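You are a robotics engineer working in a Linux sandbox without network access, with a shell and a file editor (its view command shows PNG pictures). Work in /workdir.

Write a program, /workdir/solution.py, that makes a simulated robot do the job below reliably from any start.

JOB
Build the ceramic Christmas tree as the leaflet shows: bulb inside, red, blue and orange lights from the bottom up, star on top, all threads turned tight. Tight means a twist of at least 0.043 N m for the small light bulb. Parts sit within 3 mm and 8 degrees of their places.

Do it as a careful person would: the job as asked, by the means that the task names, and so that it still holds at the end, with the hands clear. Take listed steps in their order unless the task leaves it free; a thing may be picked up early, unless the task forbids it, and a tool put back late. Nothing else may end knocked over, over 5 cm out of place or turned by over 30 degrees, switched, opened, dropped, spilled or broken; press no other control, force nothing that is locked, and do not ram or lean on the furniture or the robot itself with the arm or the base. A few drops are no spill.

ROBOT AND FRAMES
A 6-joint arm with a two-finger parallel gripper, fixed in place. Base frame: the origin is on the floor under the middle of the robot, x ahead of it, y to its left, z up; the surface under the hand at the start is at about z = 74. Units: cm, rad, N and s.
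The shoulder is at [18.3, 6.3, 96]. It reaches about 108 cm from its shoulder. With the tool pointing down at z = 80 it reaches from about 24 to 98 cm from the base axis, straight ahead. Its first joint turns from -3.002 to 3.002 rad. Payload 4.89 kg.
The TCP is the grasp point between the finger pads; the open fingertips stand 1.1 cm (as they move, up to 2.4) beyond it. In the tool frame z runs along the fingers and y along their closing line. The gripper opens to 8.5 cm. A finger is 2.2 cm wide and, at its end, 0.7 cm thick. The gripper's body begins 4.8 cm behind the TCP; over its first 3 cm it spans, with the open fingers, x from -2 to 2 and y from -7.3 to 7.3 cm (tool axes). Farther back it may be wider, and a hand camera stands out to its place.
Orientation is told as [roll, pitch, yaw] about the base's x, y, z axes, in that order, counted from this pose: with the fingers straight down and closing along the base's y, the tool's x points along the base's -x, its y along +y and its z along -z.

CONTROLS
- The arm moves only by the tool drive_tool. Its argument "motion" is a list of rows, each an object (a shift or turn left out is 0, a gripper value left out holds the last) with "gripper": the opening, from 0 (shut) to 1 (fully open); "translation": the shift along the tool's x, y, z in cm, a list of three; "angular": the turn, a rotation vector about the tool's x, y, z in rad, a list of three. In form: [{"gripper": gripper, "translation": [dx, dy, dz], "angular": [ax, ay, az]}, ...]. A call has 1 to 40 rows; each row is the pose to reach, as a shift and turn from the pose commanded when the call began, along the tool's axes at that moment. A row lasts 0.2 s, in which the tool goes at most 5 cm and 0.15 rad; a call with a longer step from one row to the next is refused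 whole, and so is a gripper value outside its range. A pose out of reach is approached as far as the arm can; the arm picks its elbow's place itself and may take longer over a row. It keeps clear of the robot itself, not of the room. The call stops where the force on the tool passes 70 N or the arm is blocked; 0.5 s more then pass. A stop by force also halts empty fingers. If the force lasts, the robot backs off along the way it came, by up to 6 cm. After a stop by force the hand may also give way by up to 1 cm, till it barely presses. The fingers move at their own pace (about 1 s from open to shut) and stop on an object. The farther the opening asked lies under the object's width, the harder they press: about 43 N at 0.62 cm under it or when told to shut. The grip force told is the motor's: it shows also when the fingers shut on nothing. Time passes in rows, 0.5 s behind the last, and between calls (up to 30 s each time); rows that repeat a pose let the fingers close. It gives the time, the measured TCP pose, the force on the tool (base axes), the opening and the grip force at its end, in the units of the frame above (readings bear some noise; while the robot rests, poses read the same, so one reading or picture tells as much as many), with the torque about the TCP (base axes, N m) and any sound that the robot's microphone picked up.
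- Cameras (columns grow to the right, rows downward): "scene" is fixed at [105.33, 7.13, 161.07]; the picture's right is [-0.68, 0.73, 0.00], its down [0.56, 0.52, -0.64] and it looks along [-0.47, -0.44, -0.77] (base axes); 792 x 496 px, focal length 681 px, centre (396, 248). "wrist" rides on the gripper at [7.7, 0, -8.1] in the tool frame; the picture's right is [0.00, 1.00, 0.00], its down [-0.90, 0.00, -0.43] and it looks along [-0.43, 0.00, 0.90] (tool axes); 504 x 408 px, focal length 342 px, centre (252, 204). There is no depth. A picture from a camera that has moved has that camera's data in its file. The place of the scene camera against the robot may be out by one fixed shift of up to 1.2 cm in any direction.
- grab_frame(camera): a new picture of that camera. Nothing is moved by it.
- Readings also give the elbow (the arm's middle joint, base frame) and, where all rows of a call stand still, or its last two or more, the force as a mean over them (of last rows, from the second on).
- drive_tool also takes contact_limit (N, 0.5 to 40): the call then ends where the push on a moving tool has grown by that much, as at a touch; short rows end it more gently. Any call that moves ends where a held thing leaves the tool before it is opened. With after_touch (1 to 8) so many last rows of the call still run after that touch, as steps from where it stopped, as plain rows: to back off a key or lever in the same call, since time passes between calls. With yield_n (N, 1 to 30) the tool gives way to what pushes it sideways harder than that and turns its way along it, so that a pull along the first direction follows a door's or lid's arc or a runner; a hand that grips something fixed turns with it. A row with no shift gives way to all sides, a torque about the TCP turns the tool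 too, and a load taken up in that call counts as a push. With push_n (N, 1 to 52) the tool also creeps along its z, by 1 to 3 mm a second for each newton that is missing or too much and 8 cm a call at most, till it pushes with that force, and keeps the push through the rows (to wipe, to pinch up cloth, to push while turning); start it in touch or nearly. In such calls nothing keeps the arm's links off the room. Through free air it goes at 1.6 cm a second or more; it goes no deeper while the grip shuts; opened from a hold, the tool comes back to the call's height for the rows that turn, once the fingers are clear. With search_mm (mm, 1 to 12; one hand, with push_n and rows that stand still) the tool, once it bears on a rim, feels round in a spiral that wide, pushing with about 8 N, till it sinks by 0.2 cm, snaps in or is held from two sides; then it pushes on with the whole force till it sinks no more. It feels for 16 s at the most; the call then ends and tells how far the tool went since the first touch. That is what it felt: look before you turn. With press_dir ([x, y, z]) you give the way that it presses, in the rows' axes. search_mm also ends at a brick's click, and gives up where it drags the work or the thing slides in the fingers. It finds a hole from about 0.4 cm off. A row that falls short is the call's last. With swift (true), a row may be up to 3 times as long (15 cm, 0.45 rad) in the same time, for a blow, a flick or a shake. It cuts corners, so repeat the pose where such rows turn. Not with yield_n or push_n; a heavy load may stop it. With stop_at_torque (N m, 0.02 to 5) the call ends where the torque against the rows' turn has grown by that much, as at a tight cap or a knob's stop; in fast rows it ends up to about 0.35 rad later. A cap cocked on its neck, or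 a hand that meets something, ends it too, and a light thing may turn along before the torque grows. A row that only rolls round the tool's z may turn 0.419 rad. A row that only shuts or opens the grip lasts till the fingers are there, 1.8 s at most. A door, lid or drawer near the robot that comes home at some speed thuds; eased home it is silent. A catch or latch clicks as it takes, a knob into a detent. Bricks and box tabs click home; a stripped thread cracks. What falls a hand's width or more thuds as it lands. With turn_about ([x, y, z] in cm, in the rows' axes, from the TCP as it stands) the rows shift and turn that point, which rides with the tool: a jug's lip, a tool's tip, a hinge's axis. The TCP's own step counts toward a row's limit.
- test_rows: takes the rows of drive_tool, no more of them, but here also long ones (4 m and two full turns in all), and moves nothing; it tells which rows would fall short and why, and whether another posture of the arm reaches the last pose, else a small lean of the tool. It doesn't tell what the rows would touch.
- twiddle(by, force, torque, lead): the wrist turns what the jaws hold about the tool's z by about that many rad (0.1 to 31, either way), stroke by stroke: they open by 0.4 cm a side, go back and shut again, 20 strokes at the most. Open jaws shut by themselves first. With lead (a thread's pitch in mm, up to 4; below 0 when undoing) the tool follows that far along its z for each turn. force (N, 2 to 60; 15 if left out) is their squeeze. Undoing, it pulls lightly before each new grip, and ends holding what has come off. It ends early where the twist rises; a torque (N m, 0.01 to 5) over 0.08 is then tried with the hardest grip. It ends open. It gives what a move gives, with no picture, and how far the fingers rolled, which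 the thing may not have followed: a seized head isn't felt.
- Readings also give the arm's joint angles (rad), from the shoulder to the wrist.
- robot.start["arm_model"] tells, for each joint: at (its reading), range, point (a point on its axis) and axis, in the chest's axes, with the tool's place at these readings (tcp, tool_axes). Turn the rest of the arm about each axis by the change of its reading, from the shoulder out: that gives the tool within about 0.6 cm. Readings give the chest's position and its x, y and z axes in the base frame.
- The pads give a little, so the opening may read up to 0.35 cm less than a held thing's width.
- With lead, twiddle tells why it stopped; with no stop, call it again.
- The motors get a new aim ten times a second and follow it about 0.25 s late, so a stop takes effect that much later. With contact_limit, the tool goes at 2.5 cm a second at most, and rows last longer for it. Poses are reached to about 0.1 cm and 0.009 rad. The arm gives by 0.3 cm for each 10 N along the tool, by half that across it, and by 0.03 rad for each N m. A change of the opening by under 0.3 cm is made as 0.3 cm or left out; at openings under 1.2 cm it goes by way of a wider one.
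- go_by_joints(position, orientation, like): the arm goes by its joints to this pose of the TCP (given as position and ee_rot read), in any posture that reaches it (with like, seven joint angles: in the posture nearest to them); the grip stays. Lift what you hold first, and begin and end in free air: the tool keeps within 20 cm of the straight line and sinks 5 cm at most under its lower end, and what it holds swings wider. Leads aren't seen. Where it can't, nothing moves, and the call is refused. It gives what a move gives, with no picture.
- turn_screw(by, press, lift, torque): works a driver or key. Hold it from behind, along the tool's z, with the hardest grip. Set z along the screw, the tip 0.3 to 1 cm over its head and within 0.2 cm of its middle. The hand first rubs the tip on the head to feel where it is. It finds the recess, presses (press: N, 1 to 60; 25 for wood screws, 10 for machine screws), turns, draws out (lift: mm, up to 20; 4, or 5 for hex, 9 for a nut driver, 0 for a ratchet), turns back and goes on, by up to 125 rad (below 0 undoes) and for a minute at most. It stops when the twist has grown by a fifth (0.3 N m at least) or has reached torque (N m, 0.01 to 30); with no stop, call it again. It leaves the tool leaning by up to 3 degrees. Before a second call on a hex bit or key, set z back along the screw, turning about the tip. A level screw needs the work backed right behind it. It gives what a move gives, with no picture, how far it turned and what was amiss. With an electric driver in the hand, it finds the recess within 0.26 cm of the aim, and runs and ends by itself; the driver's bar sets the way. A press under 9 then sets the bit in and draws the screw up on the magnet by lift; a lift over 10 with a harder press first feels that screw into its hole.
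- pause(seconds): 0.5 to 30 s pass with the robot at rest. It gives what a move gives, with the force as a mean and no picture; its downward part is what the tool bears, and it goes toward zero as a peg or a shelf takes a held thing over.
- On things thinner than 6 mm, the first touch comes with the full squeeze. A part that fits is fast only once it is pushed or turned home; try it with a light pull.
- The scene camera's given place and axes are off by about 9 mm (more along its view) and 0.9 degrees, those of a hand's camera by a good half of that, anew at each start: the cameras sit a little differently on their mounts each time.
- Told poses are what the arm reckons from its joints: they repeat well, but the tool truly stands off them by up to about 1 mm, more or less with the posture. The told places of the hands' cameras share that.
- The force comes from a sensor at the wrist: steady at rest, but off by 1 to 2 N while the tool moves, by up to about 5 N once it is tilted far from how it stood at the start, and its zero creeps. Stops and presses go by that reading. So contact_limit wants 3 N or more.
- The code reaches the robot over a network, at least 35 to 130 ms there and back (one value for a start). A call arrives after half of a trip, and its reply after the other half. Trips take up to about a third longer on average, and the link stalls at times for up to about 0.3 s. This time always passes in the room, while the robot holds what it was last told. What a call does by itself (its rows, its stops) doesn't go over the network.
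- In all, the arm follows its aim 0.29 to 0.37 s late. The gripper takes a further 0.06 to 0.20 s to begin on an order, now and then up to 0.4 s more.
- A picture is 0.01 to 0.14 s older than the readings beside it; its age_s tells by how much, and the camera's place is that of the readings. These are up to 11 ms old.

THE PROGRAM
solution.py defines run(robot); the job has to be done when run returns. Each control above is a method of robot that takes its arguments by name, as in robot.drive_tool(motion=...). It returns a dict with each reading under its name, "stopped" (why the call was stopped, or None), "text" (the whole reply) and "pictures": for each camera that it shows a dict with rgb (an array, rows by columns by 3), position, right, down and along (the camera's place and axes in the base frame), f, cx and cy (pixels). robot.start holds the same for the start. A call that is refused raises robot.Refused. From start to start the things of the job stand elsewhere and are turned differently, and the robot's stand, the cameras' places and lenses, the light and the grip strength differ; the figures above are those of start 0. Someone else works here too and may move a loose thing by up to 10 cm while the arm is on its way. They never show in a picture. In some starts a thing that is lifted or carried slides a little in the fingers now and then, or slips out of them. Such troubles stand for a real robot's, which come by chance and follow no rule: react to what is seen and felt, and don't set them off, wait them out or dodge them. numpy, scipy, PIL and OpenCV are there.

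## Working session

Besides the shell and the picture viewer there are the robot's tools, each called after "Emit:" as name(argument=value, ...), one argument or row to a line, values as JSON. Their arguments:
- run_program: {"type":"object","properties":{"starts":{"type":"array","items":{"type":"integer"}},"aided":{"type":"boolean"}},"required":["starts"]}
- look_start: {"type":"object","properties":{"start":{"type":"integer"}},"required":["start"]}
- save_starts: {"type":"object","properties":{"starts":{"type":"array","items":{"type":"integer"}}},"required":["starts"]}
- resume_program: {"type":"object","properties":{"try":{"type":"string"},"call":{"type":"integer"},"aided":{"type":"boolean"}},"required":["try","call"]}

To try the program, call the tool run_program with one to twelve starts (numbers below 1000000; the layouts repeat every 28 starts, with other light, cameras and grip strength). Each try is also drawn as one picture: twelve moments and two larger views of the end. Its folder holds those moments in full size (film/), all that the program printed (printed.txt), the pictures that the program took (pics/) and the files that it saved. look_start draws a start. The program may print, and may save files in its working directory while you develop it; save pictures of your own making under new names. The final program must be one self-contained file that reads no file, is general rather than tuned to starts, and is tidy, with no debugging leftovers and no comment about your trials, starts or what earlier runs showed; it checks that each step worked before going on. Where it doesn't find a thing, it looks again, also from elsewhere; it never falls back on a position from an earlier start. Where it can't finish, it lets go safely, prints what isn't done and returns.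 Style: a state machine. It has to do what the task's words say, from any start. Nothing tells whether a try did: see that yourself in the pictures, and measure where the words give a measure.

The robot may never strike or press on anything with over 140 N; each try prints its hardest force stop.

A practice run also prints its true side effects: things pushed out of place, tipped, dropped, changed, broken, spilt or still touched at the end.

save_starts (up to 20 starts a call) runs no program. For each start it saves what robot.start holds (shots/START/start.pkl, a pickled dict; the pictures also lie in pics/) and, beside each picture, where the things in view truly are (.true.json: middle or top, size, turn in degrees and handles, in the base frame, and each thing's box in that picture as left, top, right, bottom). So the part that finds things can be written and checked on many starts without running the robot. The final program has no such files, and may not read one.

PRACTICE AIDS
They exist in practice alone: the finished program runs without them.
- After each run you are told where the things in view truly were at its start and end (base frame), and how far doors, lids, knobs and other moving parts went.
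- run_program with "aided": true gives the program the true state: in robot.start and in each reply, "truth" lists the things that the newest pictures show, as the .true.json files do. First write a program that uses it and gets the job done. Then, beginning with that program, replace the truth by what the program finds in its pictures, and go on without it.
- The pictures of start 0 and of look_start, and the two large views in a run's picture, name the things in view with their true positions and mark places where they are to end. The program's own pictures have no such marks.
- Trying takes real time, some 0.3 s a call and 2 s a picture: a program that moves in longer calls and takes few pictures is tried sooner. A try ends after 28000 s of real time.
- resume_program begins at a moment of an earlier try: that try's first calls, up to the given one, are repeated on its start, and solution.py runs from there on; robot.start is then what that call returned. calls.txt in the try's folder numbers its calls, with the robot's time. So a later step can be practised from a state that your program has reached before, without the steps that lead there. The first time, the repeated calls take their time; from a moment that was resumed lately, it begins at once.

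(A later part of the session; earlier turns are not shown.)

```bash
cd /workdir; cat src/h_skills.py
```

```text
# ---------------------------------------------------------------------------------------------
# Handling parts
# ---------------------------------------------------------------------------------------------

TIGHT = 0.065       # N m, half as much again as the bulb needs
THREAD_PITCH = 2.5  # mm
MISSES = np.vstack([np.zeros((2, 3)), ring(0.17, 0.0, 4), ring(0.36, 0.0, 7)])  # aims, in turn


class Hand:
    """Takes parts, carries them and puts them down or in."""

    def __init__(self, arm, world):
        self.arm, self.world = arm, world
        self.hold = None
        self.taken_from = None      # the pose that the part in the fingers had

    @property
    def part(self):
        """The pose of the part in the fingers."""
        return self.arm.pose @ self.arm.load.pose

    def still_holds(self):
        load = self.arm.load
        return load is not None and abs(self.arm.opening - load.kind.width) < 0.28

    def place_exactly(self, goal):
        """The arm stops up to a millimetre off, so go on till it is nearer."""
        self.arm.move(goal, 1.0)
        for _ in range(5):
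            error = goal.p - self.arm.pose.p
            if norm(error * [1.0, 1.0, 0.4]) < 0.06:
                break
            self.arm.shift(0.7 * error)

    def pick(self, thing, hold):
        arm, world, kind = self.arm, self.world, thing.kind
        way = way_to_pick(thing, hold, world.obstacles([thing] + [world.bulb] * (kind is FOOT)))
        if way is None:
            raise Setback(f"the hand does not get at the {kind.name}")
        arm.travel(way.hover, world.obstacles(), hold.opening)
        if kind is not TREE:
            thing.pose = way.place
        hand = way.hand.shifted(self.last_look(thing))
        self.place_exactly(hand.shifted(way.exit * 0.75))
        if arm.move(hand, 0.45, touch=5.0):
            if norm(arm.pose.p - hand.p) > 0.45:
                raise Setback(f"the fingers met something on the way to the {kind.name}")
            arm.shift(0.12 * UP)
        arm.grip(kind.squeeze)
        held = arm.pose.inverse() @ thing.pose
        held.p[1] -= (held @ (hold.grip_at * UP))[1]
        arm.load, self.hold, self.taken_from = Thing(kind, held), hold, thing.pose
        if not self.still_holds():
            arm.load = None
            raise Setback(f"the fingers did not close on the {kind.name}")
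        world.remove(thing)
        if kind in SMALL_KINDS and not thing.lies:
            arm.shift(1.3 * thing.pose.axis, 0.5)
        arm.move(Pose(hand.p + way.exit, arm.aim), 1.0)
        if not self.still_holds():
            raise Setback(f"the {kind.name} did not come along")

    def last_look(self, thing):
        """See that a part is still there just before the grasp; returns how far off it is."""
        picture, kind = self.arm.picture(), thing.kind
        if not picture.shows(thing.grip_point, 12):
            return np.zeros(3)
        pose, share = fit_shape(kind.outline, thing.pose, [picture],
                                (0.15, 0.15, 0.02, 0.02, 0.02, 1e-3), 8.0, Pose(thing.grip_point))
        shift = pose @ (kind.grip_at * UP) - thing.grip_point
        if share < 0.35 or norm(shift) > 0.5:
            raise Setback(f"the {kind.name} is not where it was")
        thing.pose = thing.pose.shifted(shift)
        return shift

    def look_at_load(self):
        """See whether the part still sits in the fingers as it was taken; returns the picture."""
        arm, load = self.arm, self.arm.load
        if not self.still_holds():
            raise Setback(f"the {load.kind.name} has left the fingers")
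        picture, known = arm.picture(), self.part
        if load.kind in SMALL_KINDS:
            load.pose = arm.pose.inverse() @ measure_held(load.kind, known, arm.pose, picture)
        return picture

    def press(self, height, force, pace=0.15):
        """Lower the part straight down to where it should bear; False if nothing bears it."""
        arm, reached = self.arm, np.inf
        while arm.shift((height - 0.55 - self.part.p[2]) * UP, pace, touch=force):
            if self.part.p[2] > reached - 0.08 or self.part.p[2] < height + 0.15:
                return True
            reached = self.part.p[2]
            arm.shift(0.25 * UP, 0.25)
        return False

    def hover_over(self, hole):
        """Bring the part upright over a hole; returns the way in and where the mouth is seen."""
        arm, world, kind = self.arm, self.world, self.arm.load.kind
        obstacles = world.obstacles()
        below = world.obstacles([world.foot, world.bulb]) if kind is TREE else obstacles
        for _ in range(4):
            way = way_to_hole(hole, self.hold, arm.load.pose, below)
            if way is None:
                raise Setback(f"the hand does not get at the place for the {kind.name}")
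            arm.travel(way.hover, obstacles)
            mouth = find_hole(self.look_at_load(), hole)
            if self.part.tilt < 0.06 and norm(self.part.p - way.place.p - way.exit) < 0.5:
                return way, mouth
        raise Setback(f"the {kind.name} does not keep still in the fingers")

    def insert(self, hole):
        """Put the part into a hole, feeling round for it if need be, and let go."""
        arm, kind = self.arm, self.arm.load.kind
        for miss in MISSES:
            way, mouth = self.hover_over(hole)
            depth = self.hold.depth(arm.load.pose, hole)
            over = Pose(arm.pose.p + mouth + miss + 0.6 * UP - self.part.p, arm.aim)
            if kind is TREE and arm.move(over, 0.45, touch=kind.weight):
                arm.move(way.hover, 1.0)
                raise Setback("the tree met something on its way down")
            self.place_exactly(over)
            borne = self.press(mouth[2] - depth, kind.weight + 1.5 if kind.weight else 4.0)
            sunk = mouth[2] - self.part.p[2]
            log('insert', kind.name, 'lean', self.hold.lean, 'miss', miss[:2], 'sunk %.2f/%.2f' % (sunk, depth), 'now', (self.part.p - mouth)[:2], 'tilt %.2f' % self.part.tilt, 'F', arm.force)
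            if borne and sunk > (0.25 if kind is BULB else depth - 0.35):
                return self.let_go(min(hole.rise, 5.0) * UP)
            arm.shift((way.hover.p[2] - arm.pose.p[2]) * UP, 0.6)
            if not borne:
                break
        raise Setback(f"the {kind.name} does not go into its place")

    def set_down(self, places):
        """Put the part down so that it has one of these poses."""
        arm, kind, obstacles = self.arm, self.arm.load.kind, self.world.obstacles()
        way = best_way(places, self.hold, arm.load.pose, obstacles, 5.0)
        if way is None:
            raise Setback(f"the hand does not get at the place for the {kind.name}")
        arm.travel(way.hover, obstacles)
        force, height = kind.weight + 1.5 if kind.weight else 4.0, way.place.p[2]
        if not arm.shift((height + 0.9 - self.part.p[2]) * UP, 0.45, touch=force):
            self.press(height, force)
        log('set_down', kind.name, self.part.p - way.place.p, 'tilt %.2f' % self.part.tilt, 'F', arm.force)
        if self.part.p[2] > height + 1.5:
            arm.move(way.hover, 1.0)
            raise Setback(f"the {kind.name} met something on its way down")
        return self.let_go(5.0 * UP)

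    def let_go(self, exit):
        """Open the fingers and draw them off the part, which is returned as it was left."""
        arm = self.arm
        thing = Thing(arm.load.kind, self.part)
        arm.grip(self.hold.opening)
        arm.load = None
        top = Pose(arm.pose.p + exit, arm.aim)
        goals = [top.shifted(-step * top.axis * [1.0, 1.0, 0.0]) for step in np.arange(0, 6, 0.5)]
        arm.move(goals[np.argmax(Posture(goals).spare > 0.1)], 1.0)
        return thing

    def screw_in(self, bulb):
        """Turn the bulb in its socket till the twist rises; returns how far it was turned."""
        arm, world = self.arm, self.world
        hold = Hold(BULB, 0.0)
        hand = Pose(bulb.grip_point + hold.contact[2] * UP,
                    hand_axes(bearing(bulb.pose.p - ARM_BASE)))
        arm.travel(hand.shifted(5.0 * UP), world.obstacles(), 4.0)
        if not shows_colour(bulb, [arm.picture()]):
            raise Setback("the bulb is not in its socket")
        self.place_exactly(hand.shifted(3.5 * UP))
        if arm.move(hand, 0.45, touch=5.0):
            raise Setback("the fingers met something on the way to the bulb")
        rolled, tight = 0.0, False
        while rolled < 45.0 and not tight:
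            reply = arm.note(arm.robot.twiddle(by=6.0, force=15.0, torque=TIGHT, lead=THREAD_PITCH))
            rolled += abs(reply["fingers rolled"])
            tight = "twist" in (reply["stopped"] or "")
            log('twiddle', reply["fingers rolled"], reply["stopped"], arm.pose.p - hand.p, reply["ft_torque"])
            if reply["stopped"] and not tight:
                break
        arm.grip(4.0)
        arm.move(Pose(hand.p + 5.0 * UP, arm.aim), 1.0)
        if not tight:
            raise Setback("the bulb does not get tight")
        return rolled
```

```bash
cd /workdir; cat src/g_plan.py src/f_world.py
```

```text
# ---------------------------------------------------------------------------------------------
# Choosing how to hold a part and where to put the hand
# ---------------------------------------------------------------------------------------------

SPINS = np.arange(32) * np.pi / 16
FRONT_LEANS = (0.12, 0.25, 0.4, 0.6)
LEANS = {"light": (0.4, 0.6, 0.8, 1.0), "star": (0.0, 0.2, 0.4, 0.6, 0.8),
         "tree": (0.0, 0.2, 0.4, 0.6, 0.8, 0.95, 1.1, 1.2), "foot": (0.0, 0.15, 0.3, 0.45, 0.6),
         "bulb": (0.0, 0.3, 0.6), "lying": (0.7, 0.85, 1.0, 1.15), "turn over": (1.3, 1.57, 1.9, 2.3)}


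class Hold:
    """A way to hold a part. `lean` is the angle between its axis and the hand's.

    The part sits so far out on the pads that they reach no lower than it has room for. A light
    may instead be held at the pads' `front` edge, which keeps the fingers off the branches.
    """

    def __init__(self, kind, lean, lying=False, front=False):
        self.kind, self.lean, self.lying, self.front = kind, lean, lying, front
        self.opening = kind.width + (2.0 if kind is TREE else 1.0)
        slant, room = (lean - np.pi / 2, kind.width / 2 - 0.16) if lying else (lean, kind.room)
        inset = min(1.0, room / (1.1 * abs(np.sin(slant)) + np.cos(slant)))
        across = 1.1 * (1 - inset) * np.sign(slant)
        if front:
            across, inset = 0.5 * lean - 0.5, 0.55
        self.contact = np.array([across, 0.0, fingertip(kind.width) - inset])
        self.grip_at = kind.grip_at + 0.15 * lying
        self.pose = Pose(self.contact) @ Pose(self.grip_at * UP, hand_axes(0.0, lean)).inverse()

    def depth(self, held, hole):
        """How deep the part can go into a hole before the pads are near its rim."""
        tip = fingertip(self.kind.width)
        edge = held.inverse() @ line([-1.1, 0.0, tip], [1.1, 0.0, tip], 0.1)
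        return np.min(edge[norm(edge[:, :2]) < hole.rim, 2] - 0.2, initial=self.kind.stem)

    def spins(self, pose):
        """The poses that this part has to the hand, all of which look the same."""
        if self.lying:
            angles = [bearing(-UP @ pose.R)]
        else:
            angles = (0.0, np.pi) if self.kind is STAR else SPINS
        return [pose @ upright((0.0, 0.0, 0.0), angle) for angle in angles]


class Hole:
    """Where a part goes in."""

    def __init__(self, mouth, radius=None, colour=None, rim=3.0, yaws=SPINS, rise=3.4):
        self.mouth = mouth
        self.radius = radius    # if it shows as a dark dot
        self.colour = colour    # of what is round it, if it is known by that
        self.rim = rim          # how far out the pads have to stay above the mouth
        self.yaws = yaws        # how the part may be turned in it
        self.rise = rise        # from how far above its place the part goes straight down


class Way:
    """A hand pose with a free, straight way between it and `hand` shifted by `exit`."""

    def __init__(self, place, hand, exit, worth):
        self.place, self.hand, self.exit, self.worth = place, hand, exit, worth

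    @property
    def hover(self):
        return self.hand.shifted(self.exit)


def best_way(places, hold, held, obstacles, rise, slanted=False):
    """The roomiest way for the hand with the part, `held` so, at one of these poses; or None."""
    ways = [Way(place, place @ held.inverse(), rise * UP, 0.0) for place in places]
    if slanted:
        ways += [Way(way.place, way.hand, rise * (UP - 0.8 * way.hand.axis * [1, 1, 0]), -0.05)
                 for way in ways]
    gaps, load = np.full(len(ways), 0.9), Thing(hold.kind, held)
    for share in (0.0, 1.0, 0.15, 0.3, 0.5, 0.75):
        poses = [way.hand.shifted(share * way.exit) for way in ways]
        found = obstacles.gaps(poses, hold.opening, load if share * rise > 2.2 else None)
        gaps = np.minimum(gaps, found + (0.3 if share == 0.0 else 0.0))
        keep = (found > 0.14) & (Posture(poses).spare > 0.4)
        ways, gaps = [way for way, good in zip(ways, keep) if good], gaps[keep]
        if not ways:
            return None
    posture = Posture([way.hover for way in ways])
    for way, worth in zip(ways, gaps + 0.05 * np.minimum(posture.spare, 5.0)
                          - 0.04 * np.abs(posture.roll)):
        way.worth += worth
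    return max(ways, key=lambda way: way.worth)


def way_to_pick(thing, hold, obstacles):
    return best_way(hold.spins(thing.pose), hold, hold.pose, obstacles, 5.5, slanted=True)


def way_to_hole(hole, hold, held, obstacles):
    """The best way to put the part upright into a hole."""
    places = [upright(hole.mouth - hold.depth(held, hole) * UP, yaw) for yaw in hole.yaws]
    return best_way(places, hold, held, obstacles, hole.rise)


def holds_for(thing):
    """The holds with which a part can be taken as it is and then stood upright."""
    name = "lying" if thing.lies else thing.kind.name.split()[-1]
    holds = [Hold(thing.kind, lean, front=True) for lean in FRONT_LEANS if name == "light"]
    return holds + [Hold(thing.kind, lean, thing.lies) for lean in LEANS[name]]


def lean_worth(hold):
    """A moderate lean lets the camera see the end of a light and keeps the pads well on it."""
    best = 0.8 if hold.lying else 0.3 if hold.kind in LIGHTS.values() else 0.0
    return -0.45 * abs(hold.lean - best)


def best_hold(holds, *way_finders):
    """The hold for which all these functions find the best ways, with its worth; or None."""
    best = None
    for hold in holds:
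        worths = []
        for find in way_finders:
            way = find(hold)
            if way is None:
                break
            worths.append(way.worth)
        else:
            worth = min(worths) + 0.2 * np.mean(worths) + lean_worth(hold)
            if best is None or worth > best[1]:
                best = hold, worth
    return best


def collar_of(foot, yaws=SPINS):
    """The collar on the foot, which the tree goes over."""
    return Hole(foot @ ((SEAT_HEIGHT + TREE.stem) * UP), yaws=yaws, rise=8.0)


def hole_of(tree, place):
    """The hole at a numbered place of the tree. The star stands in line with two red lights."""
    if place == TOP:
        return Hole(tree @ (TREE_HEIGHT * UP), yaws=tree.yaw + np.arange(4) * np.pi / 2)
    mouth = tree @ SOCKETS[place][1]
    return Hole(mouth, SOCKET_RADIUS, rim=0.5,
                yaws=bearing(tree.p - mouth) + np.linspace(-0.3, 0.3, 7))


class Planner:
    """Judges places and orders before the arm is sent there."""

    CLEARING = 11.6     # loose parts this near the tree's axis are in its way

    def __init__(self, world):
        self.world = world

    def fixed(self, *extra):
        """Obstacles as they will be once the parts have been taken from where they are."""
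        world = self.world
        lights = [thing for thing in world.loose if thing.kind is not STAR]
        return world.obstacles(lights + [world.foot, world.tree, world.bulb], extra)

    def tree_worth(self, pose):
        """How well the hand gets at the worst place of a tree that stands so; None if not."""
        tree, worst = Thing(TREE, pose), np.inf
        places = sorted(range(TOP + 1), key=lambda place: -apart(seat(pose, place).spot, ARM_BASE))
        obstacles = self.fixed(tree)
        for place in places:
            found = best_hold(holds_for(seat(pose, place))[:4], lambda hold: way_to_hole(
                hole_of(pose, place), hold, hold.pose, obstacles))
            if found is None:
                return None
            worst = min(worst, found[1])
        return worst

    def tree_yaws(self, site):
        """Yaws (within a quarter turn) at which a tree on this site can be finished, best first."""
        yaws = np.arange(6) * np.pi / 12
        worths = [self.tree_worth(upright(site + SEAT_HEIGHT * UP, yaw)) for yaw in yaws]
        return sorted(((worth, yaw) for worth, yaw in zip(worths, yaws) if worth is not None),
                      reverse=True)

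    def can_screw(self, site):
        """Whether the upright hand can turn freely over a bulb in a foot on this site."""
        world = self.world
        outward = bearing(site - ARM_BASE)
        hands = [Pose(site + height * UP, hand_axes(outward + turn))
                 for height in (8.5, 14.0) for turn in np.linspace(-2.4, 2.4, 13)]
        obstacles = world.obstacles([world.foot, world.bulb])
        return obstacles.gaps(hands, 4.0).min() > 0.6 and Posture(hands).spare.min() > 1.0

    def in_the_way(self, site):
        return [thing for thing in self.world.loose if thing.kind in LIGHTS.values()
                and apart(thing.spot, site) < self.CLEARING]

    def choose_site(self):
        """Where the tree is to be built: where the foot stands, unless that is out of reach."""
        world = self.world
        here = world.foot.pose.p
        lights = [thing for thing in world.loose if thing.kind in LIGHTS.values()]
        spots = world.free_spots(FOOT_RADIUS + 2.0, lights + [world.foot, world.bulb])
        tall = np.vstack([thing.surface for thing in world.things() if thing.kind in (STAR, TREE)])
        spots = spots[cKDTree(tall[:, :2]).query(spots[:, :2])[0] > TREE_RADIUS + 3.0]
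        spots = spots[(apart(spots, ARM_BASE) < 84.0) & (apart(spots, here) > 2.5)]
        costs = apart(spots, here) + [3.0 * len(self.in_the_way(spot)) for spot in spots]
        tried = []
        for site in [here, *spots[np.argsort(costs)]]:
            if len(tried) > 40 or any(apart(site, other) < 2.5 for other in tried):
                continue
            tried.append(site)
            if self.can_screw(site):
                yaws = self.tree_yaws(site)
                if len(yaws) >= 2 and yaws[0][0] > 0.6:
                    return site.copy()
        raise Setback("there is no place at which the hand gets at all sides of the tree")

    def free_board_holes(self):
        world = self.world
        return [Hole(mouth, BOARD_HOLE_RADIUS) for mouth in world.board.pose @ BOARD_HOLES
                if all(apart(mouth, thing.spot) > 2.5 for thing in world.loose)]

    def next_light(self, colour):
        """(light, hold, place) for the next light of a colour; hold and place may be None."""
        world = self.world
        lights = [thing for thing in world.loose if thing.kind is LIGHTS[colour]]
        places = [place for place, socket in enumerate(SOCKETS)
                  if socket[0] == colour and place not in world.fitted]
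        if len(lights) < len(places):
            raise Setback(f"a {colour} light is not to be seen")
        holds, everything = holds_for(seat(world.tree.pose, places[0])), world.obstacles()
        to_socket = {place: {hold: way_to_hole(hole_of(world.tree.pose, place), hold, hold.pose,
                                               everything) for hold in holds} for place in places}
        table = {}
        for light in lights:
            around = world.obstacles([light])
            to_light = {hold: None if light.lies else way_to_pick(light, hold, around)
                        for hold in holds}
            for place in places:
                table[light, place] = best_hold(holds, to_light.get, to_socket[place].get)
        order = max(itertools.permutations(lights, len(places)), key=lambda order: sum(
            -5.0 if table[pair] is None else table[pair][1] for pair in zip(order, places)))
        pairs = [pair for pair in zip(order, places) if table[pair] is not None]
        if not pairs:
            return order[0], None, None
        light, place = max(pairs, key=lambda pair: table[pair][1])
        return light, table[light, place][0], place


# ---------------------------------------------------------------------------------------------
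# What stands where
# ---------------------------------------------------------------------------------------------

TABLE_HEIGHT = 74.0     # a first guess; it is measured on the board
TALLEST = 30.0          # nothing on the table is taller
REACH = 110.0
TOP = len(SOCKETS)      # the star's place, numbered after the sockets


def seat(tree, place):
    """The kind of part that belongs at a numbered place on the tree, and its pose there."""
    if place == TOP:
        return Thing(STAR, tree @ Pose((TREE_HEIGHT - STAR.stem) * UP))
    colour, socket = SOCKETS[place]
    return Thing(LIGHTS[colour], tree @ Pose(socket - LIGHTS[colour].stem * UP))


class World:
    """What is known of the table and the things on it."""

    def __init__(self, start):
        self.table = TABLE_HEIGHT
        self.corners = None     # of the table top
        arm = np.vstack([start.p, Posture([start]).links[0], ARM_BASE])
        self.visited = (arm[:, None] + ring(13.0, 0.0, 8)).reshape(-1, 3)[:, :2]
        self.leaflet = self.board = self.foot = self.tree = None
        self.blocks = []
        self.loose = []         # lights, bulb and star that are not built in
        self.bulb = None        # the bulb, once it is in its socket
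        self.bulb_tight = False
        self.fitted = set()     # the places on the tree that have their part

    @property
    def tree_on_foot(self):
        return self.tree is not None and self.tree.pose.p[2] > self.table + SEAT_HEIGHT / 2

    def things(self):
        things = [self.leaflet, self.board, self.foot, self.tree, self.bulb]
        if self.tree is not None:
            things += [seat(self.tree.pose, place) for place in self.fitted]
        return [thing for thing in things + self.blocks + self.loose if thing is not None]

    def remove(self, thing):
        self.loose = [other for other in self.loose if other is not thing]
        self.foot, self.tree, self.bulb = (None if other is thing else other
                                           for other in (self.foot, self.tree, self.bulb))

    def fence(self):
        """Half-planes round the table and the robot; no wall can stand within them."""
        return ConvexHull(np.vstack([self.corners, self.visited])).equations

    def obstacles(self, without=(), extra=()):
        things = [thing for thing in self.things() if thing not in without] + list(extra)
        return Obstacles(np.vstack([thing.surface for thing in things]), self.table, self.fence())

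    def headroom(self):
        """Obstacles for as long as the places of the things are not known."""
        return Obstacles(ARM_BASE[None], self.table + TALLEST - 2.5, self.fence())

    def on_table(self, points, margin=0.0):
        sides = ConvexHull(self.corners).equations
        return (np.asarray(points)[..., :2] @ sides[:, :2].T + sides[:, 2]).max(-1) < -margin

    def free_spots(self, radius, without=()):
        """Points of the table top that have this much free room round them."""
        spots = np.stack(np.meshgrid(*map(np.arange, self.corners.min(0), self.corners.max(0),
                                          (1.5, 1.5)), [self.table]), -1).reshape(-1, 3)
        taken = np.vstack([thing.surface for thing in self.things() if thing not in without])
        free = cKDTree(taken[:, :2]).query(spots[:, :2])[0] > radius
        return spots[free & self.on_table(spots, radius + 1.0)]

    def trace_table(self, pictures):
        everywhere = ARM_BASE[:2] + 1.25 * REACH * np.array([[-0.5, -1.0], [1.0, 1.0]])
        corners = Chart(pictures, self.table, everywhere).outline()
        if corners is None or len(corners) < 3:
            raise Setback("the table is not in view")
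        self.corners = corners

    def settled(self, kind, pose):
        """A measured pose, put right by the fact that the part stands or lies on the table."""
        spot = pose @ (kind.spot * UP)
        if pose.tilt < 0.3 and pose.p[2] < self.table + 0.45:
            return upright((spot[0], spot[1], self.table), pose.yaw)
        if kind is STAR and pose.tilt < 0.1:
            return upright(spot - kind.spot * UP, pose.yaw)
        if kind is not STAR and pose.tilt > 1.2 and spot[2] < self.table + kind.width:
            flat = pose.turned(swing(pose.axis, pose.axis * [1.0, 1.0, kind is not BULB]), spot)
            return flat.shifted((self.table + kind.width / 2 - spot[2]) * UP)
        return pose

    def find_loose(self, pictures, kinds=SMALL_KINDS):
        """The small parts that two or more of the pictures show on or just over the table."""
        found, sheet = [], cKDTree(self.leaflet.pose @ LEAFLET_FACE)
        for kind in kinds:
            for place, views in triangulate(kind, pictures, self.table, self.table + 7.0):
                if (not self.on_table(place) or sheet.query(place)[0] < 0.9
                        or any(norm(place - other.spot) < 1.1 for other in found)):
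                    continue
                pose, share = measure_small(kind, place, views)
                if share > (0.4 if kind is BULB else 0.55):
                    found.append(Thing(kind, self.settled(kind, pose)))
        return found


def in_frame(pose, points):
    """Which points the hand camera shows well from this tool pose, with the fingers open."""
    local = (pose @ WRIST_CAMERA).inverse() @ points
    across, down = np.abs(local[:, 0]) / local[:, 2], local[:, 1] / local[:, 2]
    return ((local[:, 2] > 0) & (norm(local) < 66.0) & (across < 0.68) & (down > -0.54)
            & ((down < 0.12) | ((across < 0.28) & (down < 0.5))))


def look_at(target, distance, heading, lean):
    """The tool pose from which the hand camera has the target just above the fingers."""
    camera = Pose(R=hand_axes(heading, lean)) @ WRIST_CAMERA
    return Pose(target - camera @ (distance * unit([0.0, -0.1, 1.0])), hand_axes(heading, lean))


class Scout:
    """Takes the pictures from which the world is known."""

    def __init__(self, arm, world):
        self.arm, self.world = arm, world
        self.chance = np.random.default_rng(1)      # so that each new look is from elsewhere
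        self.calibrated = False

    def rise(self):
        """Go up, and inward if the reach asks for it, to above everything on the table."""
        arm, world = self.arm, self.world
        rise = world.table + TALLEST + 5.0 - arm.pose.p[2]
        if rise < 0.5:
            return
        inward = unit((ARM_BASE - arm.pose.p) * [1.0, 1.0, 0.0])
        axes = arm.aim if world.board is None else hand_axes(bearing(-inward))
        goals = [Pose(arm.pose.p + rise * UP + step * inward, axes) for step in range(0, 40, 2)]
        goal = goals[np.argmax(Posture(goals).spare > 1.0)]
        if world.board is None or find_path(arm.pose, goal, world.obstacles(), arm.opening) is None:
            arm.move(goal, 2.5)
        else:
            arm.travel(goal, world.obstacles())

    def sweep(self):
        """Pictures from above that show each part of the table from several sides."""
        arm, world = self.arm, self.world
        scene, pictures, poses = arm.scene_picture(), [], []
        arm.scene_camera.balance([scene])
        if world.corners is None:
            world.trace_table([scene])
        while len(pictures) < 12:
            low, high = world.corners.min(0), world.corners.max(0)
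            spots = np.c_[self.chance.uniform(low, high, (900, 2)), np.full(900, world.table)]
            spots = spots[world.on_table(spots) & (apart(spots, ARM_BASE) < REACH)]
            options = [Pose(spot + (TALLEST + self.chance.uniform(4.0, 11.0)) * UP, hand_axes(
                bearing(spot - ARM_BASE) + self.chance.uniform(-2.0, 2.0),
                self.chance.uniform(-0.4, 0.3))) for spot in spots]
            spots[::4, 2] += TREE_HEIGHT
            counts = sum((in_frame(pose, spots) for pose in poses), np.zeros(len(spots), int))
            worth = np.interp(counts, [0, 1, 2, 3], [1.0, 1.0, 0.5, 0.0]) / len(spots)
            obstacles, here = world.headroom(), station(arm.pose)
            options = [pose for pose, gap in zip(options, obstacles.gaps(options, FULL_OPENING))
                       if gap > 2.9 and all(apart((pose @ WRIST_CAMERA).p, picture.pose.p) > 14.0
                                            for picture in pictures)]
            gains = [worth @ in_frame(pose, spots) for pose in options]
            if not options or max(gains) < 0.035:
                break
            pose = max(zip(options, gains), key=lambda option: option[1] * (
                1.0 - 0.003 * effort(station(option[0]), here)))[0]
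            arm.travel(pose, obstacles, FULL_OPENING)
            poses.append(pose)
            pictures.append(arm.picture())
            if not self.calibrated:
                arm.camera.balance(pictures)
                world.trace_table([scene] + pictures)
        return scene, pictures

    def circle(self, target, distance, count, radius=1.5, variety=0.6, obstacles=None):
        """Pictures of a thing of this radius from sides that are `variety` rad apart."""
        arm, obstacles = self.arm, obstacles or self.world.obstacles()
        ranges = self.chance.uniform(1.0, 1.9, 700)
        options = [look_at(target, distance * factor, self.chance.uniform(-np.pi, np.pi),
                           self.chance.uniform(-0.45, 0.6)) for factor in ranges]
        eyes = np.array([(pose @ WRIST_CAMERA).p for pose in options])
        usable = obstacles.gaps(options, FULL_OPENING, raised=2.5) > 2.0
        usable[usable] = obstacles.in_sight(eyes[usable], target, radius)
        options = [pose for pose, good in zip(options, usable) if good]
        if len(options) < count:
            raise Setback("no place to look from")
        stations, sights = np.array([station(pose) for pose in options]), eyes[usable] - target
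        drawback = 0.4 * ranges[usable]
        drawback += np.maximum(angle_between(sights, UP) - 0.75, 0.0)
        novelty, chosen = np.full(len(options), variety), []
        for _ in range(count):
            last = stations[chosen[-1]] if chosen else station(arm.pose)
            chosen.append(np.argmax(novelty - drawback - 0.003 * effort(stations, last)))
            turn = np.abs(stations[:, 3] - stations[chosen[-1], 3]) if count > 4 else 0.0
            novelty = np.minimum(novelty, angle_between(sights, sights[chosen[-1]]) + 0.25 * turn)
        pictures = []
        while chosen:
            chosen.sort(key=lambda index: -effort(stations[index], station(arm.pose)))
            arm.travel(options[chosen.pop()], obstacles, FULL_OPENING)
            pictures.append(arm.picture())
        return pictures

    def survey(self):
        """Find everything anew."""
        world = self.world
        self.rise()
        scene, pictures = self.sweep()
        rough = self.find(TREE, Chart([scene] + pictures, world.table, world.corners), [0.0])
        pictures += self.circle(rough.pose.p + 10.0 * UP, 32.0, 2, obstacles=world.headroom())
        self.find_large(Chart(pictures, world.table, world.corners))
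        if not self.calibrated:
            pictures += self.calibrate()
        for thing in [world.leaflet] + world.blocks:
            thing.pose = measure_flat(thing, pictures, 1.5 * ON_TABLE, 9.0)[0]
        world.board.pose = measure_board(world.board.pose, pictures)[0]
        world.loose = world.find_loose(pictures)
        if world.tree_on_foot:
            world.loose = [thing for thing in world.loose if thing.kind is not BULB]
            self.inspect_tree()
        else:
            world.fitted = set()
            self.inspect_foot()

    @staticmethod
    def find(kind, chart, yaws, avoid=()):
        pose, score = chart.search(kind, yaws, avoid)
        if score < (0.3 if kind in (TREE, LEAFLET) else 0.5):
            raise Setback(f"the {kind.name} is not to be seen")
        return Thing(kind, pose)

    def find_large(self, chart):
        world = self.world
        rough = self.find(TREE, chart, [0.0]).pose.p
        views = [picture for picture in chart.pictures if picture.shows(rough + 8.0 * UP)]
        heights = [world.table] + [world.table + SEAT_HEIGHT] * world.bulb_tight
        pose, count = measure_tree(rough, heights, views)
        if count < 7:
            raise Setback("the tree is not to be seen standing")
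        world.tree = Thing(TREE, pose)
        world.leaflet = self.find(LEAFLET, chart, np.arange(0.0, 2 * np.pi, 0.04))
        if not world.tree_on_foot:
            world.foot = self.find(FOOT, chart, [0.0])
        elif apart(world.foot.pose.p, pose.p) > 3.5:
            world.foot.pose = upright((*pose.p[:2], world.table))
        board = self.find(BOARD, chart, np.arange(0.0, np.pi, 0.06))
        world.board, world.blocks = board, []
        avoid = [(board.pose @ [x, 0.0, 0.0], 9.0) for x in (-2.0, 2.0)]
        for _ in range(2):
            pose, score = chart.search(BLOCK, np.arange(0.0, np.pi / 2, 0.13), avoid)
            world.blocks += [Thing(BLOCK, pose)] * int(score > 0.5)
            avoid.append((pose.p, 5.5))

    def calibrate(self):
        """Learn how the hand camera sits, and the height of the table, from the board."""
        world, camera = self.world, self.arm.camera
        unknown = [Thing(STAR, block.pose.shifted(0.8 * UP)) for block in world.blocks]
        pictures = self.circle(world.board.pose @ (WOOD_HEIGHT * UP), 22.0, 7, variety=1.5,
                               obstacles=world.obstacles(extra=unknown))
        pose, self.calibrated = calibrate(camera, world.board.pose, pictures)
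        if not self.calibrated:
            camera.mount = Pose()
            raise Setback("the holes of the board do not fit the pictures")
        for thing in [world.leaflet, world.foot] + world.blocks:
            thing.pose.p[2] = pose.p[2]
        world.board.pose, world.table = pose, pose.p[2]
        return pictures

    def inspect(self, thing):
        """Measure a loose part, and its neighbours, from near by."""
        world, confirmed = self.world, False
        for seen in world.find_loose(self.circle(thing.spot, 17.0, 2, radius=3.2, variety=0.55)):
            known = [other for other in world.loose + [world.bulb] if other is not None
                     and other.kind is seen.kind and norm(other.spot - seen.spot) < 1.2]
            if thing in known:
                thing.pose, confirmed = seen.pose, True
            elif not known and seen.kind is not BULB:
                world.loose.append(seen)
        if not confirmed:
            raise Setback(f"the {thing.kind.name} is not where it was")

    def inspect_foot(self):
        """Measure the foot, and see whether the bulb is in its socket."""
        world = self.world
        pictures = self.circle(world.foot.pose @ (SOCKET_HEIGHT * UP), 20.0, 3, radius=5.5)
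        for reach in (14.0, 5.0):
            world.foot.pose, share = measure_flat(world.foot, pictures, reach=reach)
        if share < 0.5:
            raise Setback("the foot is not where it was")
        if socket_is_empty(world.foot.pose, pictures):
            world.bulb, world.bulb_tight = None, False
        else:
            depth = THREAD_LENGTH if world.bulb_tight else BULB.stem
            world.bulb = Thing(BULB, world.foot.pose @ Pose((SOCKET_HEIGHT - depth) * UP))
            world.loose = [thing for thing in world.loose if thing.kind is not BULB]

    def inspect_tree(self):
        """Measure the tree, and see which of its places have their part."""
        world = self.world
        known = world.tree.pose
        pictures = self.circle(known @ (12.0 * UP), 27.0, 4 if world.tree_on_foot else 2,
                               radius=19.0, variety=0.9)
        pose, count = measure_tree(known.p, [known.p[2]], pictures, 1.5)
        if count < 3 * len(pictures):
            raise Setback("the tree is not where it was")
        quarters = np.round(wrap(known.yaw - pose.yaw) / (np.pi / 2))
        world.tree.pose = pose @ upright((0.0, 0.0, 0.0), quarters * np.pi / 2)
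        if world.tree_on_foot:
            bare = Obstacles(world.tree.surface, world.table, world.fence())
            for place in range(TOP + 1):
                part = seat(world.tree.pose, place)
                views = [picture for picture in pictures if picture.shows(part.spot, 20)
                         and bare.in_sight(picture.pose.p, part.spot, 0.7)[0]]
                if views and shows_colour(part, views):
                    world.fitted.add(place)
                elif views:
                    world.fitted.discard(place)
```

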